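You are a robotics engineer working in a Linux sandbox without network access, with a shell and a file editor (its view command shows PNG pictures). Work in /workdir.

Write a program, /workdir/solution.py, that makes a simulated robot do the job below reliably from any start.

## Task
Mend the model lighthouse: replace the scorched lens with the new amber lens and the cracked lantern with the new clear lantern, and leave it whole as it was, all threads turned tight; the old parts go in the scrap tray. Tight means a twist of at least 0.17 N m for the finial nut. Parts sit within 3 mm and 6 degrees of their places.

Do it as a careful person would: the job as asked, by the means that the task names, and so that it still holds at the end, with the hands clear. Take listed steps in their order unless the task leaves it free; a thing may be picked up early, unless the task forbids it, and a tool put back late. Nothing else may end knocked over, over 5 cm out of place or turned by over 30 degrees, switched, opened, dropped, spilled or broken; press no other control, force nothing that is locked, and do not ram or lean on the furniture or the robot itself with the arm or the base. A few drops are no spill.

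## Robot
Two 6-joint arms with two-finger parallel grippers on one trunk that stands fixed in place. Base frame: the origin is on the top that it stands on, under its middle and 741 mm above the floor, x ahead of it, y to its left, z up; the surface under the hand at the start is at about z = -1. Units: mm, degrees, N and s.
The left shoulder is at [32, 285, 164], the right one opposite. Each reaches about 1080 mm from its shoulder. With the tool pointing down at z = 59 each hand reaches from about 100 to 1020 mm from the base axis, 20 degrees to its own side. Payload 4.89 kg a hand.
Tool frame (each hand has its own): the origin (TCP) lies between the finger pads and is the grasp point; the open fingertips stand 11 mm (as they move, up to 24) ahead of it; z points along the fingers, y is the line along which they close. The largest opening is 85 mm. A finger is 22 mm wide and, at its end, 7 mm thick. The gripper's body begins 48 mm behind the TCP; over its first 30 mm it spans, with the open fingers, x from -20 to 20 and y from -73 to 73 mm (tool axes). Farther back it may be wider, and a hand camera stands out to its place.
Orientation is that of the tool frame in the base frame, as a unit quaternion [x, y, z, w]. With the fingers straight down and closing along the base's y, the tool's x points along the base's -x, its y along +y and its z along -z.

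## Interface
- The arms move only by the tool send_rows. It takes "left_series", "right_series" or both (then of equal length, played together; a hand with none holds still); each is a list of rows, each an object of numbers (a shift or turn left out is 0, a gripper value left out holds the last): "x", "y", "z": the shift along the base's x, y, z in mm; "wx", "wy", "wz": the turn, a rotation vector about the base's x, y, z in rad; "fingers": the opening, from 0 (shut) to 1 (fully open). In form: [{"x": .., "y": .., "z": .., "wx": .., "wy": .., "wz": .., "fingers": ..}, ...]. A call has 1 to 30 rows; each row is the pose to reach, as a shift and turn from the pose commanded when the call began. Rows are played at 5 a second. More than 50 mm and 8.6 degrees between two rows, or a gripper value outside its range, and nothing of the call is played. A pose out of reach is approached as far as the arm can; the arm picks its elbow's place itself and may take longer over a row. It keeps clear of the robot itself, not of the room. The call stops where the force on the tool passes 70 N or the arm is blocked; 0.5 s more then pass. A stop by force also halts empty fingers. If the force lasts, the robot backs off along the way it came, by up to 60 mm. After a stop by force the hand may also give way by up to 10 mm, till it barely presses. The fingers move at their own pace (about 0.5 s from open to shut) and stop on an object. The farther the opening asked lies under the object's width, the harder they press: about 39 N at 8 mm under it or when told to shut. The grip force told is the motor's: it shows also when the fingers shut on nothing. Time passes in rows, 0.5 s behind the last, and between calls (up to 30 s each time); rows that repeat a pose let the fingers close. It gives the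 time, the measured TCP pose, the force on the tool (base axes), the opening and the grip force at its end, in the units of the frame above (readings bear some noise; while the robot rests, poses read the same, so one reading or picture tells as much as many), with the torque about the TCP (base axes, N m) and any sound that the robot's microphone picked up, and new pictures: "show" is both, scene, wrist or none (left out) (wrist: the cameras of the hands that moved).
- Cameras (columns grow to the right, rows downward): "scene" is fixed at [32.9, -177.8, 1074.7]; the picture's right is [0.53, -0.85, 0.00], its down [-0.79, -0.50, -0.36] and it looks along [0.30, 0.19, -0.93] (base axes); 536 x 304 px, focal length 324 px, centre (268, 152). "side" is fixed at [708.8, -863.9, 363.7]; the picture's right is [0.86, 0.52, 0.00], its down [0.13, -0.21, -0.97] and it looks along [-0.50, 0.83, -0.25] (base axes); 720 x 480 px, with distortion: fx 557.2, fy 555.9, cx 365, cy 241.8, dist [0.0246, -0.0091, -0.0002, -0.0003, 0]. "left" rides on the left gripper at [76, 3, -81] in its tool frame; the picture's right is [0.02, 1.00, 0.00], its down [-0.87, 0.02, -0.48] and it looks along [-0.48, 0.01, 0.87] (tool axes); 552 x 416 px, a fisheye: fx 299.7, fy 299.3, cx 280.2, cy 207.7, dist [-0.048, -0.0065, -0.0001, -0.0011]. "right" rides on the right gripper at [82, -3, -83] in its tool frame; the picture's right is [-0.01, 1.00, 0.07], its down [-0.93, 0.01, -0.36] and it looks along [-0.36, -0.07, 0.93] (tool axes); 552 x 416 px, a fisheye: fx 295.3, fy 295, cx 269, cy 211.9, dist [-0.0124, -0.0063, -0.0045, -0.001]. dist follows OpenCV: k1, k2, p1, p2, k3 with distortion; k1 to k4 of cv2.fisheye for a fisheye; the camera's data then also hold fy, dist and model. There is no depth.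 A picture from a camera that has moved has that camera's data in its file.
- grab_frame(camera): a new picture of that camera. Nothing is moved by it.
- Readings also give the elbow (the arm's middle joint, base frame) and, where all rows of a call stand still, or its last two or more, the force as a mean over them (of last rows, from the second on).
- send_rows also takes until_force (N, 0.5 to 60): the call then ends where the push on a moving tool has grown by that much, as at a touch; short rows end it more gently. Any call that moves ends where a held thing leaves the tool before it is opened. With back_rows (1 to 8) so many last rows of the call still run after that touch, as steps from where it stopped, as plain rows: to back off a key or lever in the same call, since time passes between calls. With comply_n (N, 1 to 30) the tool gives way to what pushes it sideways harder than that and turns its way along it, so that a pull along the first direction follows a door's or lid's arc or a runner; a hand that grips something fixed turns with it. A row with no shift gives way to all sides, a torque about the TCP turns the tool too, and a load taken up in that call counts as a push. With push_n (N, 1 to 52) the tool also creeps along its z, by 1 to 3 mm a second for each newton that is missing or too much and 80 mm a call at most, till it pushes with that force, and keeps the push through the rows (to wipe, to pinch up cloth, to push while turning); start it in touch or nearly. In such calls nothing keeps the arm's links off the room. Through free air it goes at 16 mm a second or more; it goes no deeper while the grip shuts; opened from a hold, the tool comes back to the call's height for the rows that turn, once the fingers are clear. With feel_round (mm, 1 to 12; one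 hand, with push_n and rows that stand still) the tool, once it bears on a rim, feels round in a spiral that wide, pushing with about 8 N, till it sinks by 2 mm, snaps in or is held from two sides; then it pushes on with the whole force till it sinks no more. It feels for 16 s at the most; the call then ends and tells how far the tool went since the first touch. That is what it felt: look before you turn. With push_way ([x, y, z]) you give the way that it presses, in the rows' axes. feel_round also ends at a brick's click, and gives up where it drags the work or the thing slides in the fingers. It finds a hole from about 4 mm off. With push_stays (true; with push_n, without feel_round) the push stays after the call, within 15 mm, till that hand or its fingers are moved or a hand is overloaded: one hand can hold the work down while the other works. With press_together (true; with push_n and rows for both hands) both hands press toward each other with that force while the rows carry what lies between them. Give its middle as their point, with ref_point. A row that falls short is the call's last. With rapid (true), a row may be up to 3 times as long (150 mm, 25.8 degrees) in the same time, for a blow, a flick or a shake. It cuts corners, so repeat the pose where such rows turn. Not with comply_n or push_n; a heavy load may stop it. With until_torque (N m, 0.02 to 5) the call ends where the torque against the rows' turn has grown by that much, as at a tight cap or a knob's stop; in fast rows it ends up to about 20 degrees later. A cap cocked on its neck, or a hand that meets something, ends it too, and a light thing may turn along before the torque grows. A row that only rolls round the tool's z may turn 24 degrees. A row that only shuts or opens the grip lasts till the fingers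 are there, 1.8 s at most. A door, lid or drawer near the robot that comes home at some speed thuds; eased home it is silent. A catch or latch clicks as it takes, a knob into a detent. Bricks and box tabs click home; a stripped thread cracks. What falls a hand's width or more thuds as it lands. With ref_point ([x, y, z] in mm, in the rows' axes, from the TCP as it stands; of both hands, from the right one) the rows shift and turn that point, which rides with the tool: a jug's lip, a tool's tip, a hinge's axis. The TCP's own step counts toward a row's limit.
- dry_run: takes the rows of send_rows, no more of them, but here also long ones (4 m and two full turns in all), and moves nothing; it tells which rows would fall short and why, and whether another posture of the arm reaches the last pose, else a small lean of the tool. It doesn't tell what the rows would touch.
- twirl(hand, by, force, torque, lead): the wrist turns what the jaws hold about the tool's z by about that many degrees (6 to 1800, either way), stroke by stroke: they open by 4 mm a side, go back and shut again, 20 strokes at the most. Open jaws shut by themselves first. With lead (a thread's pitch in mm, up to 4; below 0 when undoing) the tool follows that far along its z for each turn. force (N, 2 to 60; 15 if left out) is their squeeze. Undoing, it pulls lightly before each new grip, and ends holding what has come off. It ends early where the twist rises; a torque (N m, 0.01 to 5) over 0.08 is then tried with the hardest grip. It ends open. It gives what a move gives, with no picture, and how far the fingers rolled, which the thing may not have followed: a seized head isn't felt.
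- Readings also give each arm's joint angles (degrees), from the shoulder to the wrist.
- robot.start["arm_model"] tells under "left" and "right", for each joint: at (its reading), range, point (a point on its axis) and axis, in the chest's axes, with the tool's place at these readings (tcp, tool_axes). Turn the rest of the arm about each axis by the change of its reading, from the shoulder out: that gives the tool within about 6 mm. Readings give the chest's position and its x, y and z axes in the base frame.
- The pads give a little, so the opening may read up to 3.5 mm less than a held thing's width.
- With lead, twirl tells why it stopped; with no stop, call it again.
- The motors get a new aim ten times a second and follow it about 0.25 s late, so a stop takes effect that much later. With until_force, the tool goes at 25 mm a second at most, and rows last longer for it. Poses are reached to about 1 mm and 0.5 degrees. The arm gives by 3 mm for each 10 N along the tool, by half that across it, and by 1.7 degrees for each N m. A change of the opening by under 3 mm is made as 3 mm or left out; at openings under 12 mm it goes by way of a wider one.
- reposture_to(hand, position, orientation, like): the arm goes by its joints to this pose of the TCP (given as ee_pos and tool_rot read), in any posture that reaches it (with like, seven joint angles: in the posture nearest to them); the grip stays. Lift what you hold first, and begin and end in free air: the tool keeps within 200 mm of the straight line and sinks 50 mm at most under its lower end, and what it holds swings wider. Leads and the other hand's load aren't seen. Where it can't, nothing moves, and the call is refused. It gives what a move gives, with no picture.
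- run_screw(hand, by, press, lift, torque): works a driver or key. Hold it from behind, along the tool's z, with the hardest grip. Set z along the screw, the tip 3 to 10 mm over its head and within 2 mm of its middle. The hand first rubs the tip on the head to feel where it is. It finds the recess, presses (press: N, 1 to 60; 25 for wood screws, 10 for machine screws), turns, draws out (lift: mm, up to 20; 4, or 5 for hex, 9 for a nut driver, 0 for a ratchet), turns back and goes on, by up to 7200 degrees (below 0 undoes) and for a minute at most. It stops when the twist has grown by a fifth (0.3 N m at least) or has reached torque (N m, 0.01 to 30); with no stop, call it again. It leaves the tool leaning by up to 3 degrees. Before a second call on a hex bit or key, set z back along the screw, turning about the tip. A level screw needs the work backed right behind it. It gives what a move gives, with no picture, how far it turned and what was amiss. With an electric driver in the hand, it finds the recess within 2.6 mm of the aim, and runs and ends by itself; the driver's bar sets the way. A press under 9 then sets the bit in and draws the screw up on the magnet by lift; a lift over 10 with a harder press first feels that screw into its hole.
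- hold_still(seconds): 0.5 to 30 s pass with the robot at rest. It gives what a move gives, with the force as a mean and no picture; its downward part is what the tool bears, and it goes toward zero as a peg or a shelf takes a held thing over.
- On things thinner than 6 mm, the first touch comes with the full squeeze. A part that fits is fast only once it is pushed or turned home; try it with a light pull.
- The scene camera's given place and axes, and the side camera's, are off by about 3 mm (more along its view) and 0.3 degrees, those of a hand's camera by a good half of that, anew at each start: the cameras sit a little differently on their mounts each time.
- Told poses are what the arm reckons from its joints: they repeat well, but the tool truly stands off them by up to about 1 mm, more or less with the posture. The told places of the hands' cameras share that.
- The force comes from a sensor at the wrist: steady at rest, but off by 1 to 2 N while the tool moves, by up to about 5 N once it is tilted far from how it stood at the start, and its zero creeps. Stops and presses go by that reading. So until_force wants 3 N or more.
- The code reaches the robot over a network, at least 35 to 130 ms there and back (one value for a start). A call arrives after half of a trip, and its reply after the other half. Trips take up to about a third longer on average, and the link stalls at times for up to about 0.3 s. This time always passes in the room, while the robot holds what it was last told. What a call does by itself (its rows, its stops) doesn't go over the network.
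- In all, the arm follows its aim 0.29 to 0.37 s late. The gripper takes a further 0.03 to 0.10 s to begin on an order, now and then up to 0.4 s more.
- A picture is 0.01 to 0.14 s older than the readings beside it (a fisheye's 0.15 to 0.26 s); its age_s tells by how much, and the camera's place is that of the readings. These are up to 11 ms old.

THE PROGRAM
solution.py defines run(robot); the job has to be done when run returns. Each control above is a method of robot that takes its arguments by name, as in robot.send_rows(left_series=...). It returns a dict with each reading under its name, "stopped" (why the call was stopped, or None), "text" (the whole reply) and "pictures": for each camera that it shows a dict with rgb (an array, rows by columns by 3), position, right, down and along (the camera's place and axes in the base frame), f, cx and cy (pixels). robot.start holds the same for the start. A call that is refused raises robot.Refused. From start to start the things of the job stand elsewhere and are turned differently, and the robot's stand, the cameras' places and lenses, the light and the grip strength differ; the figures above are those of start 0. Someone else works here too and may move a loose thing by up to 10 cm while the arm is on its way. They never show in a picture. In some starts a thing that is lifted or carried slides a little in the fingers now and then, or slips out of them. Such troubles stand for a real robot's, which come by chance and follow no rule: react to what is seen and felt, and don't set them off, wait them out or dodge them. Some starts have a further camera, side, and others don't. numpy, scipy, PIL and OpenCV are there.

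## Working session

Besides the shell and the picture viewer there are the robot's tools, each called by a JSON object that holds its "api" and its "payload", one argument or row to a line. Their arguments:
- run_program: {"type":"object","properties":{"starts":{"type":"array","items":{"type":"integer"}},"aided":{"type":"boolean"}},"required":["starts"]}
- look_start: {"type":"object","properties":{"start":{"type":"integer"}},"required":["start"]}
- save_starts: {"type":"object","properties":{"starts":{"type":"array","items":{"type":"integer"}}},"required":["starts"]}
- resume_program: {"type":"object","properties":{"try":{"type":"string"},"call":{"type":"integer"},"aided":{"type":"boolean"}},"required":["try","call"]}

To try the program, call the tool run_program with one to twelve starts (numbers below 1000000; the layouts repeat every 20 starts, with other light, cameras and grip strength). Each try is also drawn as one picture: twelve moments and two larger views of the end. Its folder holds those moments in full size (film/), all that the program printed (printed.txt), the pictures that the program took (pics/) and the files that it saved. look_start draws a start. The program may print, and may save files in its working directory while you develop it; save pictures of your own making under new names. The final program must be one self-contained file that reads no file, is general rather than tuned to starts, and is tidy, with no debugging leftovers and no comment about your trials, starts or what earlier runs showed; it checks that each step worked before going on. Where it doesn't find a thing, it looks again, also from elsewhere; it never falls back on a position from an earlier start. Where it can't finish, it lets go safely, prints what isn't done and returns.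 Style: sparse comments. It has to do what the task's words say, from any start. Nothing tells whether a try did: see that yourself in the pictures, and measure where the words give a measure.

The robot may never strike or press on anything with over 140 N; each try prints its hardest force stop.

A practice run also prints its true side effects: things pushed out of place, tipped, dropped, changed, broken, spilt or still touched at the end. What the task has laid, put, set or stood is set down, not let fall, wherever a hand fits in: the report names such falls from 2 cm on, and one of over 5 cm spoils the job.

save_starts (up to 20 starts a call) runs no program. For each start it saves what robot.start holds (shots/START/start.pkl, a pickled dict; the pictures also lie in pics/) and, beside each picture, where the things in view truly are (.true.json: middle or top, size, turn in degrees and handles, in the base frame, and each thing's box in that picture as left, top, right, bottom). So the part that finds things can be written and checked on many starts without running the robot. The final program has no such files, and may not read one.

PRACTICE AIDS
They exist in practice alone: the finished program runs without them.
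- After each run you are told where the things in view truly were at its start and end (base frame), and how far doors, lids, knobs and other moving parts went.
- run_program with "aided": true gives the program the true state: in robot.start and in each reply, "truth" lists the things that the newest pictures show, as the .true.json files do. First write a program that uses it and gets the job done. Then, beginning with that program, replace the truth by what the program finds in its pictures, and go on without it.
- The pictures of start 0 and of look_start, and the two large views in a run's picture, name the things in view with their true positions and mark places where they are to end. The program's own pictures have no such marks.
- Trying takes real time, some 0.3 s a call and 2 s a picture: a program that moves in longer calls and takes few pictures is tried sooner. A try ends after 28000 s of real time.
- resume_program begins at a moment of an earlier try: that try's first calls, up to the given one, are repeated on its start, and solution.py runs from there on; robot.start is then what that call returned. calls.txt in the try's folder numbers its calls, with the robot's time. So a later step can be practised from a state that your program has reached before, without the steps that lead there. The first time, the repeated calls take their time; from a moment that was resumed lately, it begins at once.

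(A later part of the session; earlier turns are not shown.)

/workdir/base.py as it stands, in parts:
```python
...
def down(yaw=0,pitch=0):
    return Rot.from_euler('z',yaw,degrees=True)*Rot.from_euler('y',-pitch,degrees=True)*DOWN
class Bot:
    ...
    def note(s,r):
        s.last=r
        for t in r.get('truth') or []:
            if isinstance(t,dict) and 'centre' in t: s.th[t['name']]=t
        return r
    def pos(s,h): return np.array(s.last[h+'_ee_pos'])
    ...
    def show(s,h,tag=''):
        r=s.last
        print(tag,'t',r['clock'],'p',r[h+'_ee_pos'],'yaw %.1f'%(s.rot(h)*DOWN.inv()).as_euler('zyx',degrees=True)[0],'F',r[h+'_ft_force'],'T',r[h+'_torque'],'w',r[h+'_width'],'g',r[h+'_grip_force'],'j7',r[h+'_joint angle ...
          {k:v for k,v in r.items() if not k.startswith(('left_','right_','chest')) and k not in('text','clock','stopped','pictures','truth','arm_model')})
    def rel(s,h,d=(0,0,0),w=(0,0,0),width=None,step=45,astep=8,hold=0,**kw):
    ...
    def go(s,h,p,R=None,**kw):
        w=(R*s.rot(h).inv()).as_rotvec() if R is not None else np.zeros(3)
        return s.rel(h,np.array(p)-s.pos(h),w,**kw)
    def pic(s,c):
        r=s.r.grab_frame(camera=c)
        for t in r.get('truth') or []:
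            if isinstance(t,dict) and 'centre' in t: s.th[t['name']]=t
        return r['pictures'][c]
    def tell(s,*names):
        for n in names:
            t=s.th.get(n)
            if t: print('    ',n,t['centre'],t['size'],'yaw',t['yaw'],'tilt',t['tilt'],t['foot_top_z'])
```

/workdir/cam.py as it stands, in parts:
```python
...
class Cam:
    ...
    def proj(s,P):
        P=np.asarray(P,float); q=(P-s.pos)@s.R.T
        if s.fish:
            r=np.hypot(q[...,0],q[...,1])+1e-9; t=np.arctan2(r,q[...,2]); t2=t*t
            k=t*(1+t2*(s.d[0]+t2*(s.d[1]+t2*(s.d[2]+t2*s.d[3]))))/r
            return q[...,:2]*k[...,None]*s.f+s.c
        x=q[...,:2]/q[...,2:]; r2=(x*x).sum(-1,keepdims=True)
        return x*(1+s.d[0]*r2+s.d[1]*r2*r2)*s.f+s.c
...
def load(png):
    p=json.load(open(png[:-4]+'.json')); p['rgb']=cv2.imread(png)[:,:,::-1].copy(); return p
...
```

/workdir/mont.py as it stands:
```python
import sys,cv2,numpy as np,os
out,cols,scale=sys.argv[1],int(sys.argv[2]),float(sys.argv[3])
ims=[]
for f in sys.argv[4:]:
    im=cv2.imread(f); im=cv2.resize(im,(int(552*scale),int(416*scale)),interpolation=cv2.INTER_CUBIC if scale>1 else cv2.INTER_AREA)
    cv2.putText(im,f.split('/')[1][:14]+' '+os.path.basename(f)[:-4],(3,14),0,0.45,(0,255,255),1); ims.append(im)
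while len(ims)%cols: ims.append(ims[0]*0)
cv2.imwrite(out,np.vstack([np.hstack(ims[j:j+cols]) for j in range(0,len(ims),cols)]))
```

{"api": "resume_program", "payload": {
  "try": "002_start1",
  "call": 36,
  "aided": true
}}

```text
start 1: the program ran to its end; ended at 206 s after 7 calls; force stops 0; side effects: the hand isn't clear of lh finial; lh finial was turned back after it was tightened; picture: runs/003_start1/film.png
truly, at the start (base frame, mm): lighthouse tower middle [367.0, 8.0, 79.0], turned -49.0 degrees; amber lens middle [346.0, 240.0, 13.0], turned 144.0 degrees; clear lantern middle [335.0, 171.0, 19.0], turned 170.0 degrees; lantern roof middle [367.0, 7.0, 140.0], turned -49.0 degrees; finial nut middle [367.0, 7.0, 163.0], turned -49.0 degrees; cracked lantern middle [367.0, 7.0, 111.0], turned -49.0 degrees; scrap tray top [328.0, -255.0, 0.0], turned -103.0 degrees; book middle [605.0, 92.0, 96.0], turned -167.0 degrees; pen pot middle [589.0, -92.0, 45.0], turned 100.0 degrees; red t-shirt middle [496.0, 451.0, 37.0], its own corners (two of the hem, then the upper outer ends) [[505.0, 524.0, 2.0], [511.0, 437.0, 2.0], [391.0, 446.0, 1.0], [583.0, 496.0, 1.0]], the middle of its top edge [417.0, 386.0, 5.0], 16% lying open; scrap tray middle [328.0, -255.0, 8.0], turned -103.0 degrees; spares tray middle [331.0, 214.0, 1.0], turned -99.0 degrees; shirt basket middle [488.0, 455.0, 26.0], turned 174.0 degrees; polishing cloth middle [364.0, -462.0, 14.0], its own corners [[440.0, -490.0, -3.0], [465.0, -418.0, 9.0], [256.0, -449.0, -3.0], [324.0, -573.0, -3.0]], 29% lying open
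truly, at the end (base frame, mm): lighthouse tower middle [367.0, 8.0, 79.0], turned -49.0 degrees; amber lens middle [345.0, 239.0, 13.0], turned 144.0 degrees; clear lantern middle [333.0, 170.0, 19.0], turned 166.0 degrees; lantern roof middle [367.0, 7.0, 140.0], turned -49.0 degrees; finial nut middle [367.0, 7.0, 168.0], turned 139.0 degrees; cracked lantern middle [367.0, 7.0, 111.0], turned -49.0 degrees; scrap tray top [328.0, -255.0, 0.0], turned -103.0 degrees; book middle [605.0, 92.0, 96.0], turned -167.0 degrees; spares tray middle [331.0, 214.0, 1.0], turned -99.0 degrees; pen pot middle [589.0, -92.0, 45.0], turned 100.0 degrees; red t-shirt middle [496.0, 451.0, 37.0], its own corners (two of the hem, then the upper outer ends) [[505.0, 524.0, 2.0], [511.0, 437.0, 2.0], [391.0, 446.0, 1.0], [583.0, 496.0, 1.0]], the middle of its top edge [417.0, 386.0, 5.0], 16% lying open; scrap tray middle [328.0, -255.0, 8.0], turned -103.0 degrees; shirt basket middle [488.0, 455.0, 26.0], turned 174.0 degrees
 t 139.1 p [367.3, 7.2, 176.9] yaw -170.9 F [0.2, -0.2, 0.1] T [0.01, 0.04, -0.01] w 38.1 g 0.1 j7 -149.5 stop None {'fingers rolled': -820.0, 'strokes': 6}
torque: [0.01, 0.04, -0.01]
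right_width: 38.1
right_grip_force: 0.1
right_joint angles: [39.6, 7.4, 0.0, 107.6, 114.8, 90.1, -149.5]
right_elbow: [98.1, -380.0, 584.9]
chest position: [-0.2, 0.0, 164.0]
chest axes: [[1.0, 0.0, 0.0], [0.0, 1.0, 0.0], [0.0, 0.0, 1.0]]
fingers rolled: -820.0
strokes: 6
     finial nut [367.0, 7.0, 166.0] [26.0, 26.0, 25.0] yaw 139.0 tilt 0 [154.0, 179.0]
     lighthouse tower [367.0, 8.0, 79.0] [124.0, 104.0, 166.0] yaw -49.0 tilt 0 [-4.0, 162.0]
     lantern roof [367.0, 7.0, 140.0] [55.0, 55.0, 21.0] yaw -49.0 tilt 0 [130.0, 150.0]
 t 203.0 p [366.8, 6.9, 178.7] yaw -171.5 F [-0.1, 0.1, 0.3] T [-0.01, 0.01, 0.02] w 38.1 g 0.1 j7 -149.1 stop None {'fingers rolled': -720.0, 'strokes': 5}
torque: [-0.01, 0.01, 0.02]
right_width: 38.1
right_grip_force: 0.1
right_joint angles: [39.4, 6.9, 0.0, 108.1, 115.3, 89.8, -149.1]
right_elbow: [95.0, -382.0, 586.1]
chest position: [-0.2, 0.0, 164.0]
chest axes: [[1.0, 0.0, 0.0], [0.0, 1.0, 0.0], [0.0, 0.0, 1.0]]
fingers rolled: -720.0
strokes: 5
     finial nut [367.0, 7.0, 168.0] [26.0, 26.0, 25.0] yaw 139.0 tilt 0 [156.0, 180.0]
     lighthouse tower [367.0, 8.0, 79.0] [124.0, 104.0, 166.0] yaw -49.0 tilt 0 [-4.0, 162.0]
     lantern roof [367.0, 7.0, 140.0] [55.0, 55.0, 21.0] yaw -49.0 tilt 0 [130.0, 150.0]
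 t 205.2 p [366.6, 6.6, 209.1] yaw -171.5 F [-0.1, -0.2, 0.3] T [0.04, 0.02, 0.0] w 38.1 g 0.2 j7 -149.1 stop None {"right joints allow a turn about the tool's z of": [320.0, -20.0]}
     finial nut [367.0, 7.0, 168.0] [26.0, 26.0, 25.0] yaw 139.0 tilt 0 [156.0, 180.0]
```

```bash
cd /workdir; cat runs/003_start1/calls.txt | tail -8; cat > e2.py <<'E'
def run(robot):
    b=Bot(robot); h='right'
    for k in range(6):
        r=b.note(robot.twirl(hand=h,by=-1800,force=20,lead=-1)); b.show(h); b.pic(h); b.tell('finial nut')
        if r['right_width']<30: break
    print(r['text'][-300:])
    b.rel(h,[0,0,30],step=5); b.show(h); b.pic(h); b.pic('side'); b.tell('finial nut')
E
cat base.py e2.py > solution.py
```

```text
36 72.1 s grab_frame
37 139.1 s twirl
38 139.3 s grab_frame
39 203.0 s twirl
40 203.1 s grab_frame
41 205.2 s send_rows
42 205.3 s grab_frame
43 205.4 s grab_frame
```

{"api": "resume_program", "payload": {
  "try": "003_start1",
  "call": 40,
  "aided": true
}}

```text
start 1: the program ran to its end; ended at 239 s after 5 calls; force stops 0; side effects: lh finial is still touched; picture: runs/004_start1/film.png
truly, at the start (base frame, mm): lighthouse tower middle [367.0, 8.0, 79.0], turned -49.0 degrees; amber lens middle [346.0, 240.0, 13.0], turned 144.0 degrees; clear lantern middle [335.0, 171.0, 19.0], turned 170.0 degrees; lantern roof middle [367.0, 7.0, 140.0], turned -49.0 degrees; finial nut middle [367.0, 7.0, 163.0], turned -49.0 degrees; cracked lantern middle [367.0, 7.0, 111.0], turned -49.0 degrees; scrap tray top [328.0, -255.0, 0.0], turned -103.0 degrees; book middle [605.0, 92.0, 96.0], turned -167.0 degrees; pen pot middle [589.0, -92.0, 45.0], turned 100.0 degrees; red t-shirt middle [496.0, 451.0, 37.0], its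 own corners (two of the hem, then the upper outer ends) [[505.0, 524.0, 2.0], [511.0, 437.0, 2.0], [391.0, 446.0, 1.0], [583.0, 496.0, 1.0]], the middle of its top edge [417.0, 386.0, 5.0], 16% lying open; scrap tray middle [328.0, -255.0, 8.0], turned -103.0 degrees; spares tray middle [331.0, 214.0, 1.0], turned -99.0 degrees; shirt basket middle [488.0, 455.0, 26.0], turned 174.0 degrees; polishing cloth middle [364.0, -462.0, 14.0], its own corners [[440.0, -490.0, -3.0], [465.0, -418.0, 9.0], [256.0, -449.0, -3.0], [324.0, -573.0, -3.0]], 29% lying open
truly, at the end (base frame, mm): lighthouse tower middle [367.0, 8.0, 79.0], turned -49.0 degrees; amber lens middle [345.0, 239.0, 13.0], turned 144.0 degrees; clear lantern middle [333.0, 170.0, 19.0], turned 166.0 degrees; lantern roof middle [366.0, 7.0, 140.0], turned -49.0 degrees; finial nut middle [367.0, 7.0, 204.0], turned 138.0 degrees; cracked lantern middle [366.0, 7.0, 111.0], turned -49.0 degrees; scrap tray top [328.0, -255.0, 0.0], turned -103.0 degrees; book middle [605.0, 92.0, 96.0], turned -167.0 degrees; spares tray middle [331.0, 214.0, 1.0], turned -99.0 degrees; pen pot middle [589.0, -92.0, 45.0], turned 100.0 degrees; red t-shirt middle [496.0, 451.0, 37.0], its own corners (two of the hem, then the upper outer ends) [[505.0, 524.0, 2.0], [511.0, 437.0, 2.0], [391.0, 446.0, 1.0], [583.0, 496.0, 1.0]], the middle of its top edge [417.0, 386.0, 5.0], 16% lying open; scrap tray middle [328.0, -255.0, 8.0], turned -103.0 degrees; shirt basket middle [488.0, 455.0, 26.0], turned 174.0 degrees
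 t 236.1 p [366.5, 6.9, 184.1] yaw -171.7 F [-0.4, -0.3, -0.9] T [0.03, -0.01, 0.0] w 25.2 g 69.2 j7 -148.9 stop it has come off its thread and is still held {'fingers rolled': -360.0, 'strokes': 3}
     finial nut [367.0, 7.0, 174.0] [26.0, 26.0, 25.0] yaw 138.0 tilt 1 [161.0, 186.0]
p_force: 69.2
right_joint angles: [39.4, 6.6, 0.0, 107.5, 114.4, 89.7, -148.9]
right_elbow: [93.0, -382.9, 585.9]
chest position: [-0.2, 0.0, 164.0]
chest axes: [[1.0, 0.0, 0.0], [0.0, 1.0, 0.0], [0.0, 0.0, 1.0]]
fingers rolled: -360.0
strokes: 3
stopped: it has come off its thread and is still held
 t 238.2 p [366.5, 6.7, 214.6] yaw -171.7 F [-0.4, -0.1, -1.0] T [0.03, 0.0, -0.01] w 25.2 g 68.7 j7 -148.9 stop None {"right joints allow a turn about the tool's z of": [320.0, -20.0]}
     finial nut [367.0, 7.0, 204.0] [26.0, 26.0, 25.0] yaw 138.0 tilt 1 [191.0, 216.0]
```

```bash
cd /workdir; ls runs runs/004*/pics; tail -9 runs/004*/calls.txt
```

```text
runs:
002_start1
003_start1
004_start1

runs/004_start1/pics:
050_right.json
050_right.png
053_right.json
053_right.png
055_right.json
055_right.png
056_side.json
056_side.png
37 139.1 s twirl
38 139.3 s grab_frame
39 203.0 s twirl
40 203.1 s grab_frame
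41 236.1 s twirl
42 236.2 s grab_frame
43 238.2 s send_rows
44 238.4 s grab_frame
45 238.5 s grab_frame
```

```bash
cd /workdir; cat > e3.py <<'E'
import time
def run(robot):
    t0=time.time()
    b=Bot(robot); h='right'; X,Y=367,7
    b.rel(h,[0,0,20],[0,0,np.radians(171.7)],astep=20); b.show(h); b.pic(h)
    def put(x,y,z,name,wopen):
        b.go(h,[x,y,240],down()); b.go(h,[x,y,z+10],down()); b.pic(h); b.tell(name)
        b.rel(h,[0,0,-16],step=1.5,until_force=4); b.show(h,'down'); 
        b.rel(h,width=wopen); b.rel(h,[0,0,50]); b.pic(h); b.tell(name); b.go(h,[x,y,240],down())
    def views():
        for p in [[X-50,Y,200],[X,Y,200]]:
            b.go(h,p,down()); b.pic(h)
    put(240,-70,19,'finial nut',45)
    b.go(h,[X,Y,240],down(),width=75); views()
    b.go(h,[X,Y,142],down(),step=20); b.pic(h); b.rel(h,width=50); b.show(h,'roof'); b.pic(h); b.pic('side')
    b.rel(h,[0,0,50],step=5); b.show(h,'lift'); b.pic(h); b.tell('lantern roof','cracked lantern','scorched lens')
    b.rel(h,[0,0,40])
    put(240,20,9,'lantern roof',75)
    b.go(h,[X,Y,240],down(),width=65); views(); print(list(b.th))
    b.go(h,[X,Y,131],down(),step=20); b.pic(h); b.rel(h,width=43); b.show(h,'lantern'); b.pic(h); b.pic('side')
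    b.rel(h,[0,0,90],step=5); b.show(h,'lift'); b.pic(h); b.tell('cracked lantern','scorched lens')
    put(328,-285,39,'cracked lantern',65)
    b.go(h,[X,Y,240],down(),width=45); views(); b.tell('scorched lens'); b.pic('side')
    for p,R in [([X-70,Y,140],down(0,30)),([X-50,Y,120],down(0,45)),([X-70,Y,200],down(0,0))]:
        b.go(h,p,R,width=85); b.pic(h)
    b.go(h,[X,Y,200],down(),width=38)
    print('real',time.time()-t0)
E
cat base.py e3.py > solution.py
```

```text
(no output)
```

{"api": "resume_program", "payload": {
  "try": "004_start1",
  "call": 45,
  "aided": true
}}

```text
start 1: the program crashed; ended at 239 s after 1 calls; force stops 0; side effects: lh finial is still touched; picture: runs/005_start1/film.png
truly, at the start (base frame, mm): lighthouse tower middle [367.0, 8.0, 79.0], turned -49.0 degrees; amber lens middle [346.0, 240.0, 13.0], turned 144.0 degrees; clear lantern middle [335.0, 171.0, 19.0], turned 170.0 degrees; lantern roof middle [367.0, 7.0, 140.0], turned -49.0 degrees; finial nut middle [367.0, 7.0, 163.0], turned -49.0 degrees; cracked lantern middle [367.0, 7.0, 111.0], turned -49.0 degrees; scrap tray top [328.0, -255.0, 0.0], turned -103.0 degrees; book middle [605.0, 92.0, 96.0], turned -167.0 degrees; pen pot middle [589.0, -92.0, 45.0], turned 100.0 degrees; red t-shirt middle [496.0, 451.0, 37.0], its own corners (two of the hem, then the upper outer ends) [[505.0, 524.0, 2.0], [511.0, 437.0, 2.0], [391.0, 446.0, 1.0], [583.0, 496.0, 1.0]], the middle of its top edge [417.0, 386.0, 5.0], 16% lying open; scrap tray middle [328.0, -255.0, 8.0], turned -103.0 degrees; spares tray middle [331.0, 214.0, 1.0], turned -99.0 degrees; shirt basket middle [488.0, 455.0, 26.0], turned 174.0 degrees; polishing cloth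 middle [364.0, -462.0, 14.0], its own corners [[440.0, -490.0, -3.0], [465.0, -418.0, 9.0], [256.0, -449.0, -3.0], [324.0, -573.0, -3.0]], 29% lying open
truly, at the end (base frame, mm): lighthouse tower middle [367.0, 8.0, 79.0], turned -49.0 degrees; amber lens middle [345.0, 239.0, 13.0], turned 144.0 degrees; clear lantern middle [333.0, 170.0, 19.0], turned 166.0 degrees; lantern roof middle [366.0, 7.0, 140.0], turned -49.0 degrees; finial nut middle [367.0, 7.0, 204.0], turned 138.0 degrees; cracked lantern middle [366.0, 7.0, 111.0], turned -49.0 degrees; scrap tray top [328.0, -255.0, 0.0], turned -103.0 degrees; book middle [605.0, 92.0, 96.0], turned -167.0 degrees; spares tray middle [331.0, 214.0, 1.0], turned -99.0 degrees; pen pot middle [589.0, -92.0, 45.0], turned 100.0 degrees; red t-shirt middle [496.0, 451.0, 37.0], its own corners (two of the hem, then the upper outer ends) [[505.0, 524.0, 2.0], [511.0, 437.0, 2.0], [391.0, 446.0, 1.0], [583.0, 496.0, 1.0]], the middle of its top edge [417.0, 386.0, 5.0], 16% lying open; scrap tray middle [328.0, -255.0, 8.0], turned -103.0 degrees; shirt basket middle [488.0, 455.0, 26.0], turned 174.0 degrees
Traceback (most recent call last):
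  File "solution.py", line 46, in run
    b.rel(h,[0,0,20],[0,0,np.radians(171.7)],astep=20); b.show(h); b.pic(h)
    ~~~~~^^^^^^^^^^^^^^^^^^^^^^^^^^^^^^^^^^^^^^^^^^^^^
  File "solution.py", line 29, in rel
    return s.note(s.r.send_rows(**{h+'_series':rows},**kw))
                  ~~~~~~~~~~~~~^^^^^^^^^^^^^^^^^^^^^^^^^^^
Refused: row 1 steps farther than a row can; nothing moved
```

```bash
cd /workdir; ls runs/005*/pics/*.png | xargs -n1 basename | tr '\n' ' '; python3 mont.py v/m.png 4 0.75 runs/004_start1/pics/055_right.png $(ls runs/005*/pics/*right.png)
```

```text
057_side.png ls: cannot access 'runs/005*/pics/*right.png': No such file or directory
```

View /workdir/v/m.png

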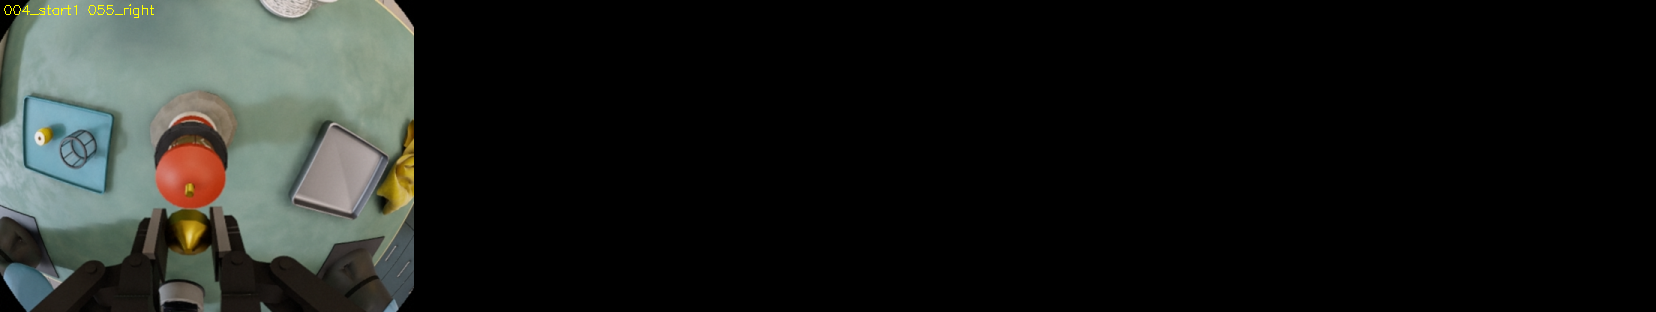

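```bash
cd /workdir; sed -i 's/b.rel(h,\[0,0,20\],\[0,0,np.radians(171.7)\],astep=20)/b.rel(h,[0,0,0],[0,0,np.radians(171.7)],astep=23)/' e3.py; cat base.py e3.py > solution.py
```

```text
(no output)
```

{"api": "resume_program", "payload": {
  "try": "004_start1",
  "call": 45,
  "aided": true
}}

```text
start 1: the program ran to its end; ended at 299 s after 64 calls; force stops 0; side effects: none; picture: runs/006_start1/film.png
truly, at the start (base frame, mm): lighthouse tower middle [367.0, 8.0, 79.0], turned -49.0 degrees; amber lens middle [346.0, 240.0, 13.0], turned 144.0 degrees; clear lantern middle [335.0, 171.0, 19.0], turned 170.0 degrees; lantern roof middle [367.0, 7.0, 140.0], turned -49.0 degrees; finial nut middle [367.0, 7.0, 163.0], turned -49.0 degrees; cracked lantern middle [367.0, 7.0, 111.0], turned -49.0 degrees; scrap tray top [328.0, -255.0, 0.0], turned -103.0 degrees; book middle [605.0, 92.0, 96.0], turned -167.0 degrees; pen pot middle [589.0, -92.0, 45.0], turned 100.0 degrees; red t-shirt middle [496.0, 451.0, 37.0], its own corners (two of the hem, then the upper outer ends) [[505.0, 524.0, 2.0], [511.0, 437.0, 2.0], [391.0, 446.0, 1.0], [583.0, 496.0, 1.0]], the middle of its top edge [417.0, 386.0, 5.0], 16% lying open; scrap tray middle [328.0, -255.0, 8.0], turned -103.0 degrees; spares tray middle [331.0, 214.0, 1.0], turned -99.0 degrees; shirt basket middle [488.0, 455.0, 26.0], turned 174.0 degrees; polishing cloth middle [364.0, -462.0, 14.0], its own corners [[440.0, -490.0, -3.0], [465.0, -418.0, 9.0], [256.0, -449.0, -3.0], [324.0, -573.0, -3.0]], 29% lying open
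truly, at the end (base frame, mm): lighthouse tower middle [367.0, 8.0, 79.0], turned -49.0 degrees; amber lens middle [345.0, 239.0, 13.0], turned 144.0 degrees; clear lantern middle [333.0, 170.0, 19.0], turned 166.0 degrees; lantern roof middle [367.0, 8.0, 140.0], turned -86.0 degrees; finial nut middle [239.0, -28.0, 7.0], turned 97.0 degrees; cracked lantern middle [367.0, 7.0, 111.0], turned -61.0 degrees; scrap tray top [328.0, -255.0, 0.0], turned -103.0 degrees; red t-shirt middle [496.0, 451.0, 37.0], its own corners (two of the hem, then the upper outer ends) [[505.0, 524.0, 2.0], [511.0, 437.0, 2.0], [391.0, 446.0, 1.0], [583.0, 496.0, 1.0]], the middle of its top edge [417.0, 386.0, 5.0], 16% lying open; shirt basket middle [488.0, 455.0, 26.0], turned 174.0 degrees; spares tray middle [331.0, 214.0, 1.0], turned -99.0 degrees; book middle [605.0, 92.0, 96.0], turned -167.0 degrees
s far as the arm can': 'row 2 (row 2: joint 6 at its end (1 is at the shoulder); short by 1.0 mm and 16.0 degrees)', "right joints allow a turn about the tool's z of": [350.0, 0.0]}
     finial nut [364.0, 9.0, 203.0] [26.0, 26.0, 25.0] yaw 165.0 tilt 1 [191.0, 216.0]
down t 245.2 p [363.7, 8.5, 197.7] yaw -144.9 F [-0.2, -0.1, -0.3] T [0.02, -0.01, 0.04] w 25.2 g 69.3 j7 -175.2 stop None {"right joints allow a turn about the tool's z of": [350.0, 0.0]}
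     finial nut [239.0, -28.0, 7.0] [26.0, 26.0, 25.0] yaw 97.0 tilt 141 [-13.0, 26.0]
roof t 255.4 p [360.8, 11.8, 247.3] yaw -144.1 F [0.0, -0.2, -0.1] T [0.02, 0.01, 0.0] w 50.1 g 0.1 j7 -175.1 stop None {"right joints allow a turn about the tool's z of": [350.0, 0.0]}
lift t 258.5 p [360.6, 11.8, 297.0] yaw -144.1 F [0.1, -0.3, -0.2] T [0.05, 0.03, 0.02] w 50.1 g 0.1 j7 -175.1 stop None {"right joints allow a turn about the tool's z of": [350.0, 0.0]}
     lantern roof [367.0, 8.0, 140.0] [55.0, 55.0, 21.0] yaw -86.0 tilt 0 [130.0, 150.0]
     cracked lantern [367.0, 7.0, 111.0] [47.0, 46.0, 37.0] yaw -61.0 tilt 0 [92.0, 130.0]
     lantern roof [367.0, 8.0, 140.0] [55.0, 55.0, 21.0] yaw -86.0 tilt 0 [130.0, 150.0]
down t 265.0 p [358.4, 13.1, 320.2] yaw -143.6 F [0.1, 0.0, -0.1] T [0.0, 0.03, 0.04] w 50.1 g 0.0 j7 -175.3 stop None {"right joints allow a turn about the tool's z of": [350.0, 0.0]}
     lantern roof [367.0, 8.0, 140.0] [55.0, 55.0, 21.0] yaw -86.0 tilt 0 [130.0, 150.0]
['lighthouse tower', 'amber lens', 'clear lantern', 'lantern roof', 'finial nut', 'cracked lantern', 'book', 'spares tray', 'pen pot', 'red t-shirt', 'scrap tray', 'shirt basket']
lantern t 274.9 p [355.4, 16.9, 366.6] yaw -142.7 F [0.4, -0.1, -0.3] T [0.02, 0.06, 0.03] w 43.1 g 0.0 j7 -175.3 stop None {"right joints allow a turn about the tool's z of": [350.0, 0.0]}
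lift t 279.7 p [355.1, 16.6, 456.7] yaw -142.7 F [0.1, 0.0, -0.1] T [0.02, 0.02, 0.02] w 43.1 g 0.0 j7 -175.3 stop None {"right joints allow a turn about the tool's z of": [350.0, 0.0]}
     cracked lantern [367.0, 7.0, 111.0] [47.0, 46.0, 37.0] yaw -61.0 tilt 0 [92.0, 130.0]
     cracked lantern [367.0, 7.0, 111.0] [47.0, 46.0, 37.0] yaw -61.0 tilt 0 [92.0, 130.0]
down t 285.1 p [353.6, 16.0, 439.3] yaw -142.2 F [-0.3, 0.0, -0.5] T [0.01, -0.03, 0.02] w 43.1 g 0.1 j7 -175.5 stop None {"right joints allow a turn about the tool's z of": [350.0, 0.0]}
     cracked lantern [367.0, 7.0, 111.0] [47.0, 46.0, 37.0] yaw -61.0 tilt 0 [92.0, 130.0]
real 54.4012188911438
```

```bash
cd /workdir; python3 mont.py v/m.png 4 0.75 $(ls runs/006*/pics/*right.png)
```

```text
(no output)
```

View /workdir/v/m.png

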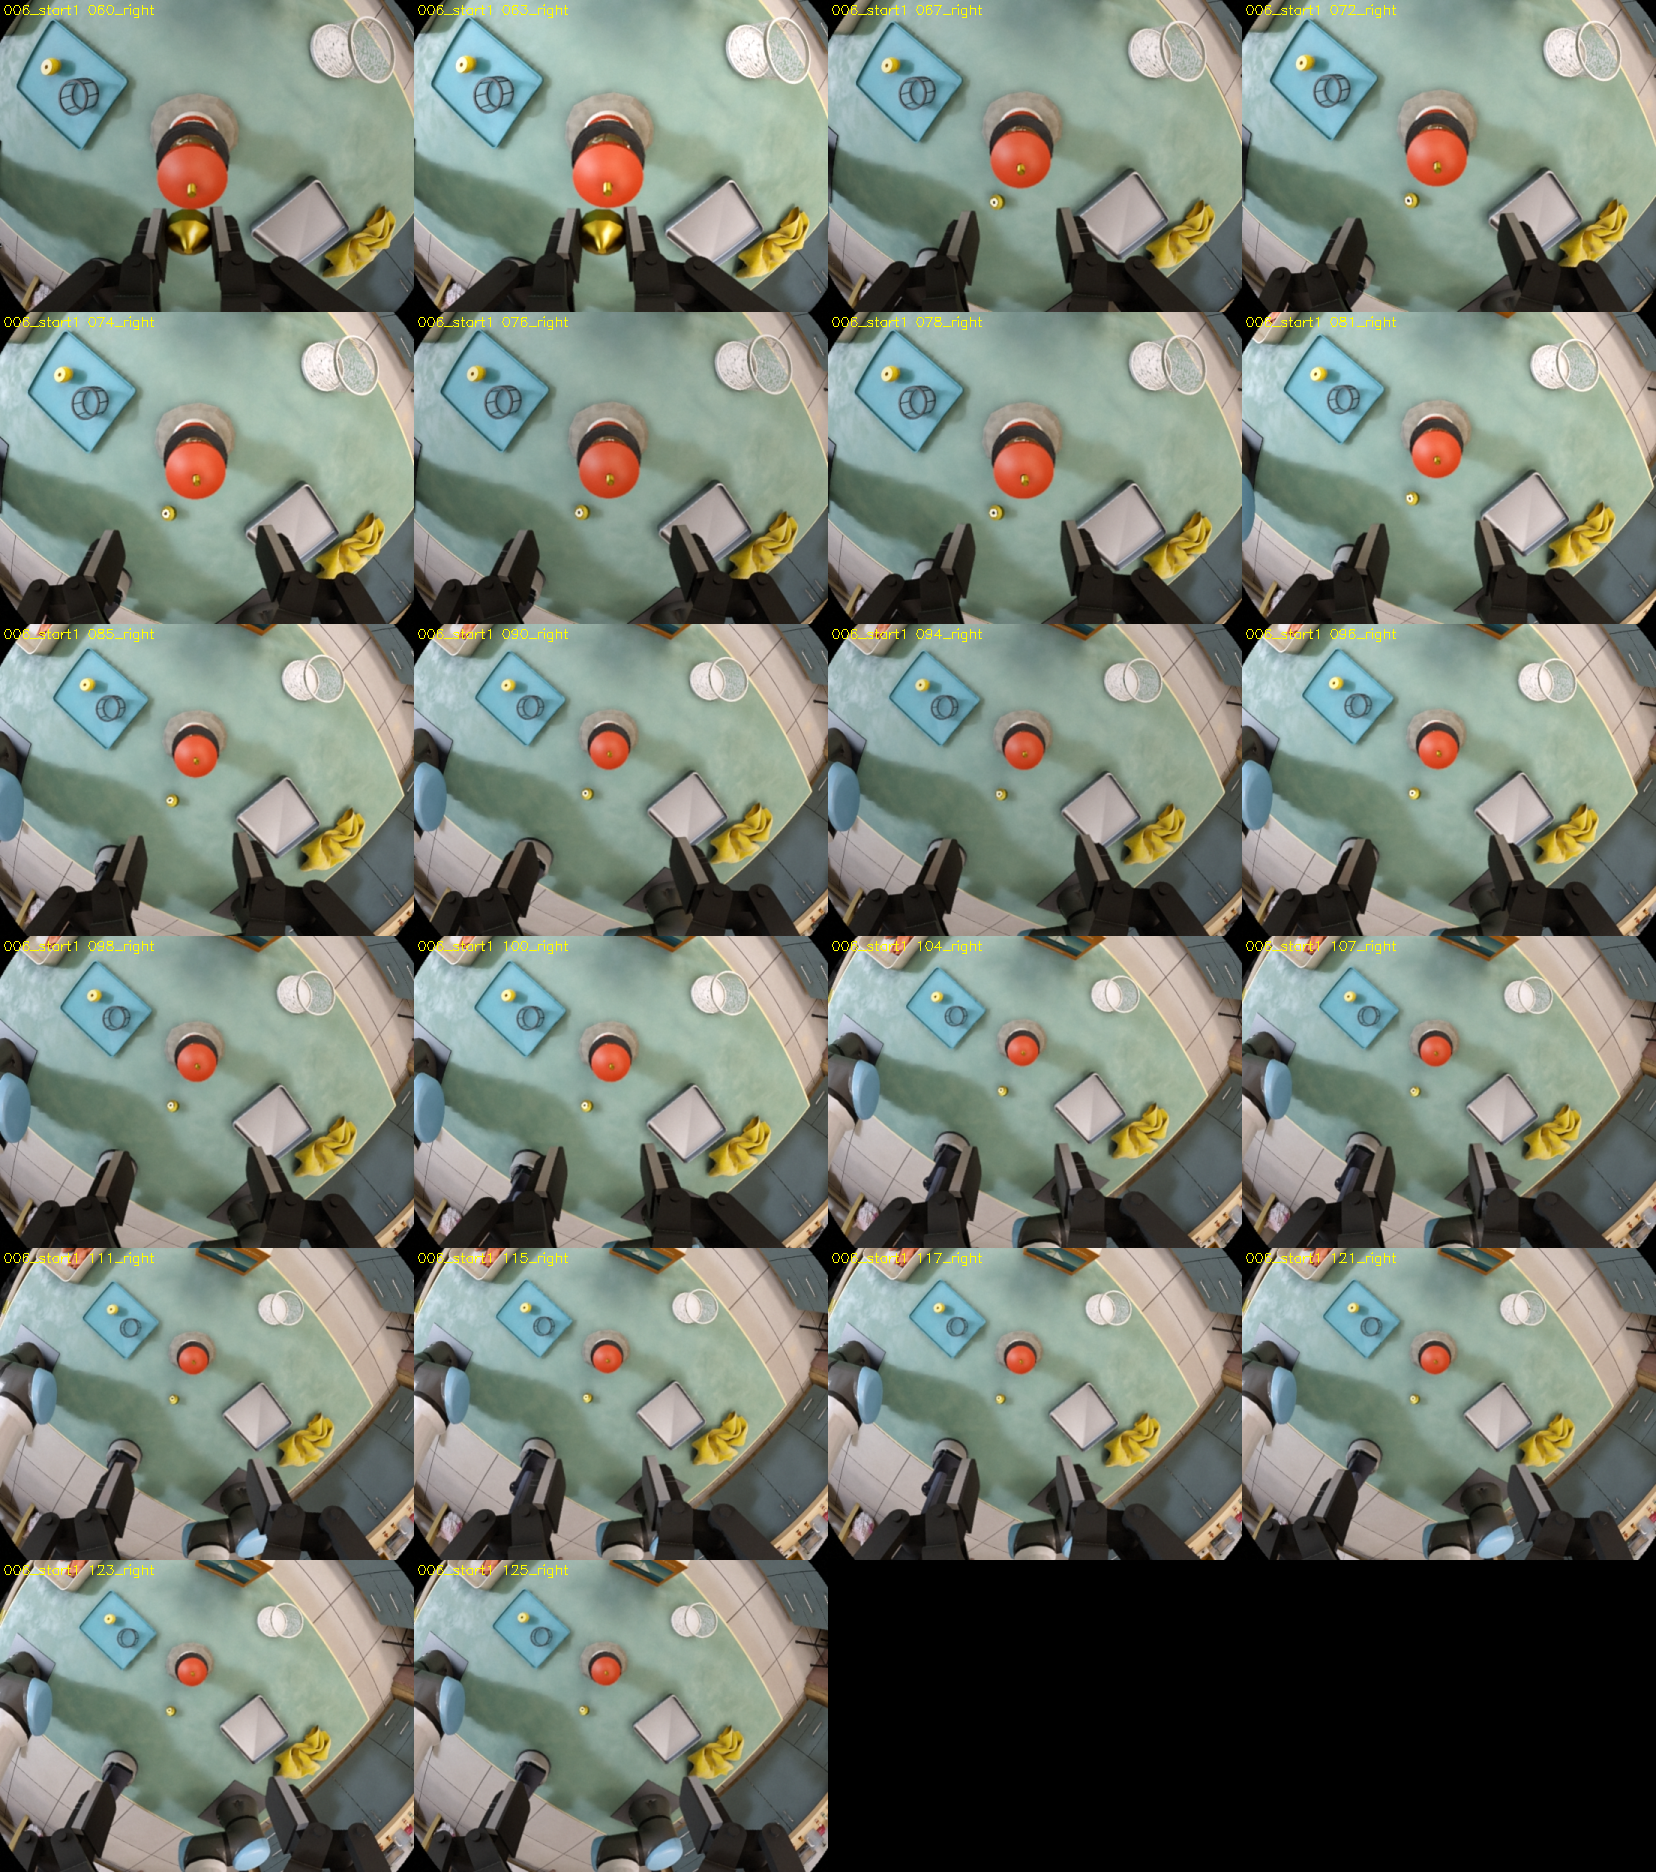

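```bash
cd /workdir; sed -i 's/np.radians(171.7)/np.radians(-188.3)/' e3.py; sed -i "s/if not k.startswith(('left_','right_','chest'))/if not k.startswith(('left','right','chest'))/" base.py; cat base.py e3.py > solution.py
```

```text
(no output)
```

{"api": "resume_program", "payload": {
  "try": "004_start1",
  "call": 45,
  "aided": true
}}

```text
start 1: the program ran to its end; ended at 308 s after 64 calls; force stops 0; side effects: none; picture: runs/007_start1/film.png
truly, at the start (base frame, mm): lighthouse tower middle [367.0, 8.0, 79.0], turned -49.0 degrees; amber lens middle [346.0, 240.0, 13.0], turned 144.0 degrees; clear lantern middle [335.0, 171.0, 19.0], turned 170.0 degrees; lantern roof middle [367.0, 7.0, 140.0], turned -49.0 degrees; finial nut middle [367.0, 7.0, 163.0], turned -49.0 degrees; cracked lantern middle [367.0, 7.0, 111.0], turned -49.0 degrees; scrap tray top [328.0, -255.0, 0.0], turned -103.0 degrees; book middle [605.0, 92.0, 96.0], turned -167.0 degrees; pen pot middle [589.0, -92.0, 45.0], turned 100.0 degrees; red t-shirt middle [496.0, 451.0, 37.0], its own corners (two of the hem, then the upper outer ends) [[505.0, 524.0, 2.0], [511.0, 437.0, 2.0], [391.0, 446.0, 1.0], [583.0, 496.0, 1.0]], the middle of its top edge [417.0, 386.0, 5.0], 16% lying open; scrap tray middle [328.0, -255.0, 8.0], turned -103.0 degrees; spares tray middle [331.0, 214.0, 1.0], turned -99.0 degrees; shirt basket middle [488.0, 455.0, 26.0], turned 174.0 degrees; polishing cloth middle [364.0, -462.0, 14.0], its own corners [[440.0, -490.0, -3.0], [465.0, -418.0, 9.0], [256.0, -449.0, -3.0], [324.0, -573.0, -3.0]], 29% lying open
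truly, at the end (base frame, mm): lighthouse tower middle [367.0, 8.0, 79.0], turned -49.0 degrees; amber lens middle [345.0, 239.0, 13.0], turned 144.0 degrees; clear lantern middle [333.0, 170.0, 19.0], turned 166.0 degrees; lantern roof middle [240.0, 20.0, 6.0], turned -51.0 degrees; finial nut middle [239.0, -70.0, 8.0], turned -51.0 degrees; scorched lens middle [366.0, 7.0, 112.0], turned -49.0 degrees; cracked lantern middle [328.0, -286.0, 19.0], turned -51.0 degrees; scrap tray top [328.0, -255.0, 0.0], turned -103.0 degrees; book middle [605.0, 92.0, 96.0], turned -167.0 degrees; spares tray middle [331.0, 214.0, 1.0], turned -99.0 degrees; pen pot middle [589.0, -92.0, 45.0], turned 100.0 degrees; red t-shirt middle [496.0, 451.0, 37.0], its own corners (two of the hem, then the upper outer ends) [[505.0, 524.0, 2.0], [511.0, 437.0, 2.0], [391.0, 446.0, 1.0], [583.0, 496.0, 1.0]], the middle of its top edge [417.0, 386.0, 5.0], 16% lying open; scrap tray middle [328.0, -255.0, 8.0], turned -103.0 degrees; shirt basket middle [488.0, 455.0, 26.0], turned 174.0 degrees
1.0]
roof t 258.8 p [366.7, 7.6, 142.0] yaw 0.2 F [-0.1, 0.2, 1.0] T [-0.01, 0.01, 0.04] w 54.3 g 32.9 j7 39.3 stop None {}
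lift t 261.9 p [366.5, 7.3, 191.8] yaw 0.2 F [-0.6, 0.1, -1.1] T [-0.02, -0.06, 0.01] w 54.3 g 32.8 j7 39.3 stop None {}
     lantern roof [367.0, 8.0, 190.0] [55.0, 55.0, 21.0] yaw -50.0 tilt 0 [179.0, 200.0]
     cracked lantern [367.0, 7.0, 111.0] [47.0, 46.0, 37.0] yaw -50.0 tilt 0 [92.0, 130.0]
     scorched lens [366.0, 7.0, 112.0] [25.0, 24.0, 26.0] yaw -49.0 tilt 0 [99.0, 125.0]
     lantern roof [240.0, 20.0, 17.0] [55.0, 55.0, 21.0] yaw -50.0 tilt 0 [7.0, 28.0]
down t 268.1 p [239.7, 20.2, 16.2] yaw -0.5 F [-0.4, -0.4, 0.8] T [0.07, -0.02, 0.05] w 54.3 g 33.2 j7 51.9 stop stopped in row 5 (right hand): the force on the tool changed by as much as was asked; the commanded pose now lies on the row's line, as far along as the tool got {'stopped in row 5 (right hand)': "the force on the tool changed by as much as was asked; the commanded pose now lies on the row's line, as far along as the tool got"}
     lantern roof [240.0, 20.0, 6.0] [55.0, 55.0, 21.0] yaw -51.0 tilt 0 [-4.0, 17.0]
['lighthouse tower', 'amber lens', 'clear lantern', 'lantern roof', 'finial nut', 'cracked lantern', 'book', 'spares tray', 'pen pot', 'red t-shirt', 'scrap tray', 'shirt basket', 'polishing cloth', 'scorched lens']
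lantern t 279.8 p [367.2, 7.0, 131.4] yaw 0.1 F [0.0, -0.1, 0.7] T [0.04, 0.03, 0.03] w 45.9 g 19.8 j7 39.6 stop None {}
lift t 284.6 p [366.9, 7.2, 220.8] yaw 0.1 F [0.2, 0.0, -0.5] T [0.01, 0.06, 0.01] w 45.9 g 19.6 j7 39.6 stop None {}
     cracked lantern [367.0, 7.0, 201.0] [47.0, 46.0, 37.0] yaw -50.0 tilt 0 [182.0, 219.0]
     scorched lens [366.0, 7.0, 112.0] [25.0, 24.0, 26.0] yaw -49.0 tilt 0 [99.0, 125.0]
     cracked lantern [327.0, -286.0, 29.0] [47.0, 46.0, 37.0] yaw -51.0 tilt 0 [10.0, 48.0]
down t 291.4 p [327.7, -285.7, 38.8] yaw -0.3 F [0.0, -0.1, 1.0] T [0.01, 0.0, 0.04] w 45.9 g 19.8 j7 0.5 stop stopped in row 9 (right hand): the force on the tool changed by as much as was asked; the commanded pose now lies on the row's line, as far along as the tool got {'stopped in row 9 (right hand)': "the force on the tool changed by as much as was asked; the commanded pose now lies on the row's line, as far along as the tool got"}
     cracked lantern [328.0, -286.0, 19.0] [47.0, 46.0, 37.0] yaw -51.0 tilt 0 [0.0, 37.0]
     scorched lens [366.0, 7.0, 112.0] [25.0, 24.0, 26.0] yaw -49.0 tilt 0 [99.0, 125.0]
real 68.6094229221344
```

```bash
cd /workdir; python3 mont.py v/m.png 4 0.7 $(ls runs/007*/pics/*right.png | tail -n +2 | sed '4d')
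```

```text
(no output)
```

View /workdir/v/m.png

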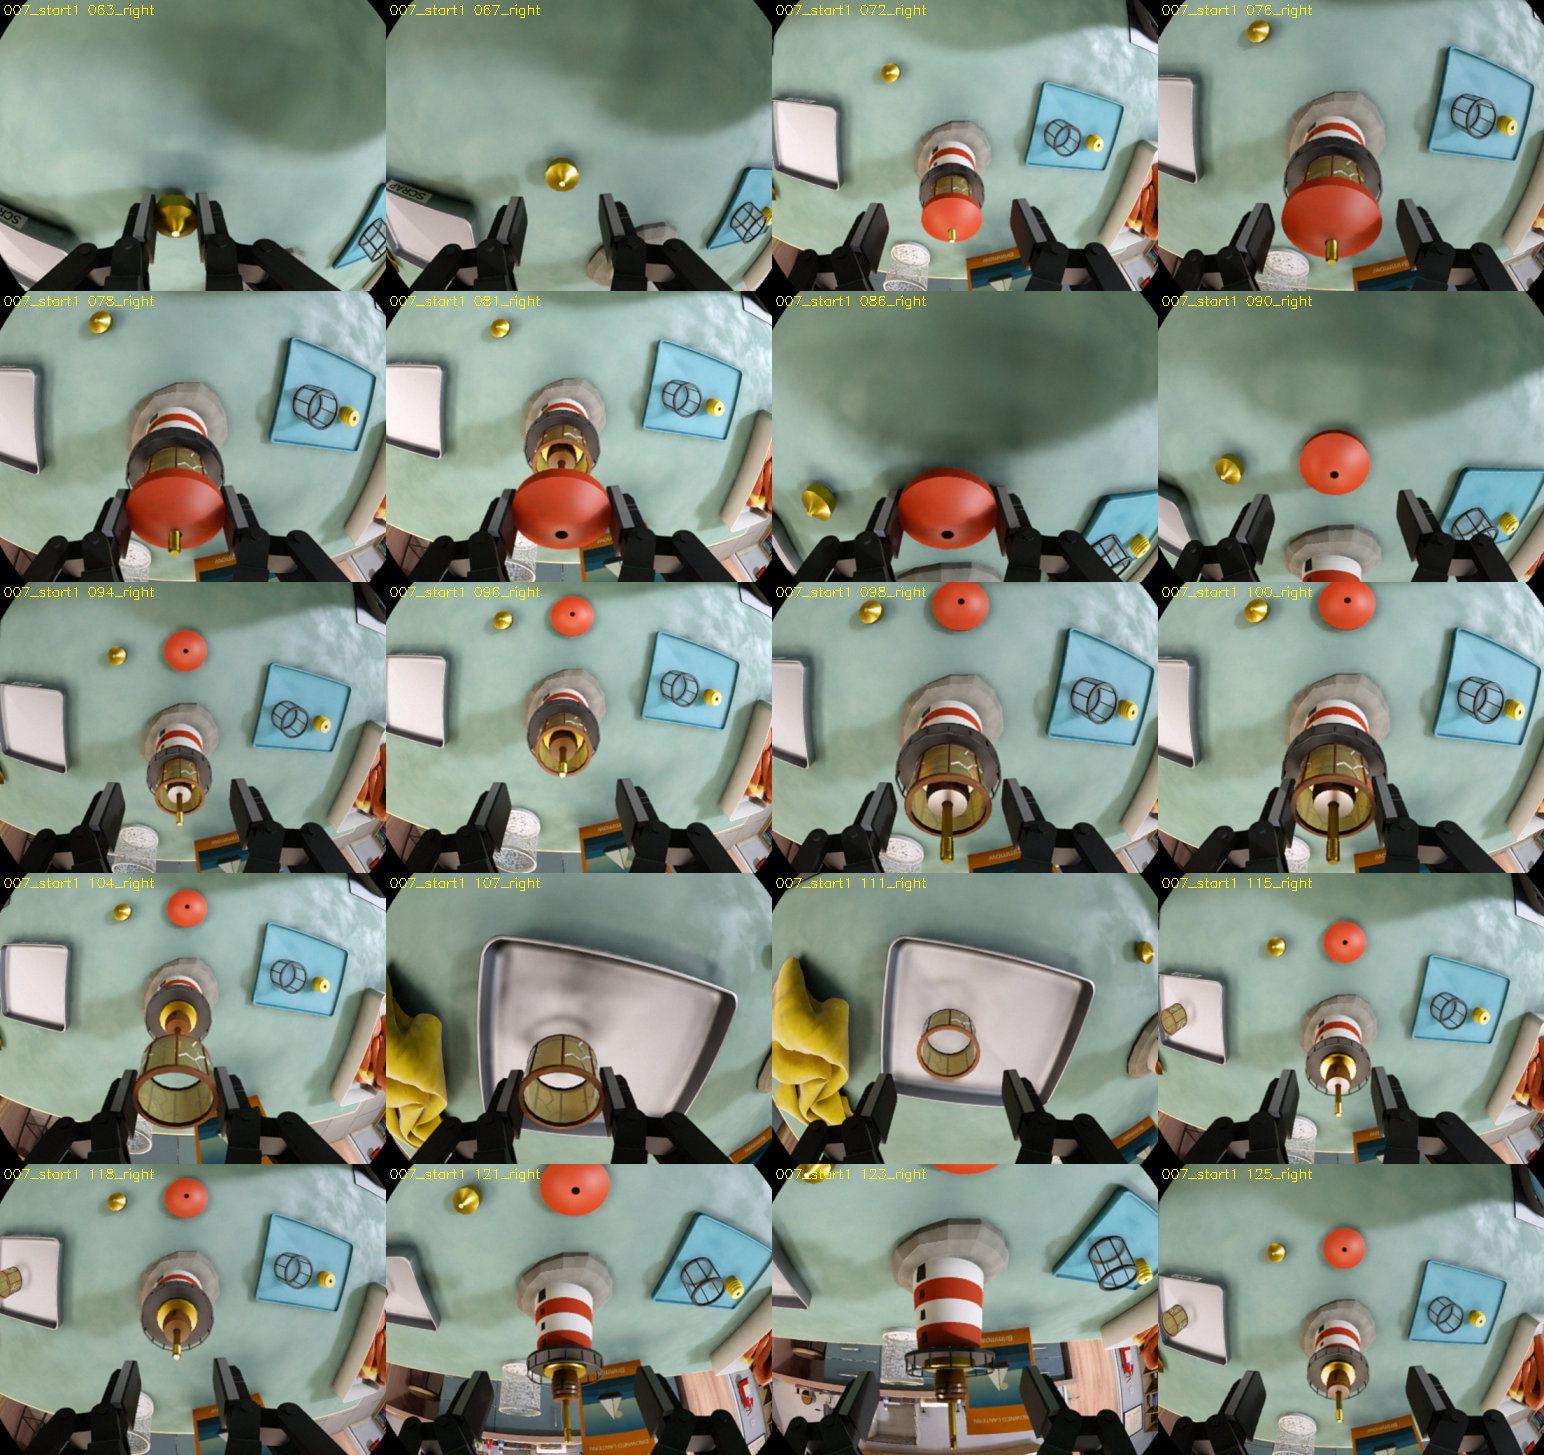

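```bash
cd /workdir; cat > elev.py <<'E'
from cam import *
def elev(png,xy,z0,z1,half=35,k=8):
    "picture resampled on the upright plane through xy that faces the camera"
    c=Cam(load(png)); v=np.array(xy)-c.pos[:2]; v/=np.linalg.norm(v); u=np.array([v[1],-v[0]])
    a=np.arange(-half,half,1/k); z=np.arange(z1,z0,-1/k); A,Z=np.meshgrid(a,z)
    uv=c.proj(np.stack([xy[0]+A*u[0],xy[1]+A*u[1],Z],-1)).astype(np.float32)
    im=cv2.remap(c.rgb[:,:,::-1].copy(),uv[...,0],uv[...,1],cv2.INTER_CUBIC)
    for zz in range(int(np.ceil(z0/10))*10,int(z1),10):
        y=int((z1-zz)*k); cv2.line(im,(0,y),(12,y),(0,255,255),1); cv2.putText(im,str(zz),(14,y+4),0,0.4,(0,255,255),1)
    for aa in range(-half//10*10,half,10):
        x=int((aa+half)*k); cv2.line(im,(x,0),(x,12),(0,255,255),1)
    return im
E
python3 - <<'E'
from elev import *
r='runs/007_start1/pics/'
a=[elev(r+'123_right.png',(367,7),75,175,40,7),elev(r+'121_right.png',(367,7),75,175,40,7),elev('runs/002_start1/pics/027_right.png',(367,7),75,175,40,7)]
cv2.imwrite('v/m.png',np.hstack(a))
E
tail -2 runs/007_start1/calls.txt
cat > e4.py <<'E'
def run(robot):
    b=Bot(robot); h='right'; X,Y=366.7,7.2
    def put(x,y,z,name,wopen):
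        b.go(h,[x,y,240],down()); b.go(h,[x,y,z+10],down()); b.tell(name)
        b.rel(h,[0,0,-16],step=1.5,until_force=4); b.show(h,'down'); 
        b.rel(h,width=wopen); b.rel(h,[0,0,50]); b.pic(h); b.tell(name); b.go(h,[x,y,240],down())
    b.go(h,[X,Y,126],down(),step=15); b.pic(h); b.rel(h,width=21); b.show(h,'old lens'); b.pic(h)
    b.rel(h,[0,0,90],step=5); b.show(h,'lift'); b.pic(h); b.tell('scorched lens')
    put(328,-215,27,'scorched lens',40)
    b.go(h,[X,Y,240],down(),width=85)
    for p,R in [([X,Y,200],down()),([X-70,Y,140],down(0,30)),([X-70,Y,100],down(0,45)),([X-70,Y,200],down(0,0))]:
        b.go(h,p,R); b.pic(h)
    b.go(h,[X,Y,240],down(),width=40)
    c=b.th['amber lens']['centre']
    b.go(h,[c[0],c[1],240],down()); b.go(h,[c[0],c[1],60],down()); b.pic(h);b.go(h,[c[0],c[1],27],down(),step=10); b.pic(h)
    b.rel(h,width=21); b.show(h,'new lens'); b.pic(h); b.go(h,[c[0],c[1],220],down()); b.go(h,[X,Y,220],down()); b.go(h,[X,Y,195],down(),step=10); b.show(h); b.pic(h); b.tell('amber lens')
    # the other hand looks from the side
    R=down(-60,50); b.go('left',[X-40,Y+200,300],R); b.go('left',[X-50,Y+87,110],R); b.show('left'); b.pic('left')
E
cat base.py e4.py > solution.py
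```

```text
108 306.5 s grab_frame
109 307.7 s send_rows
```

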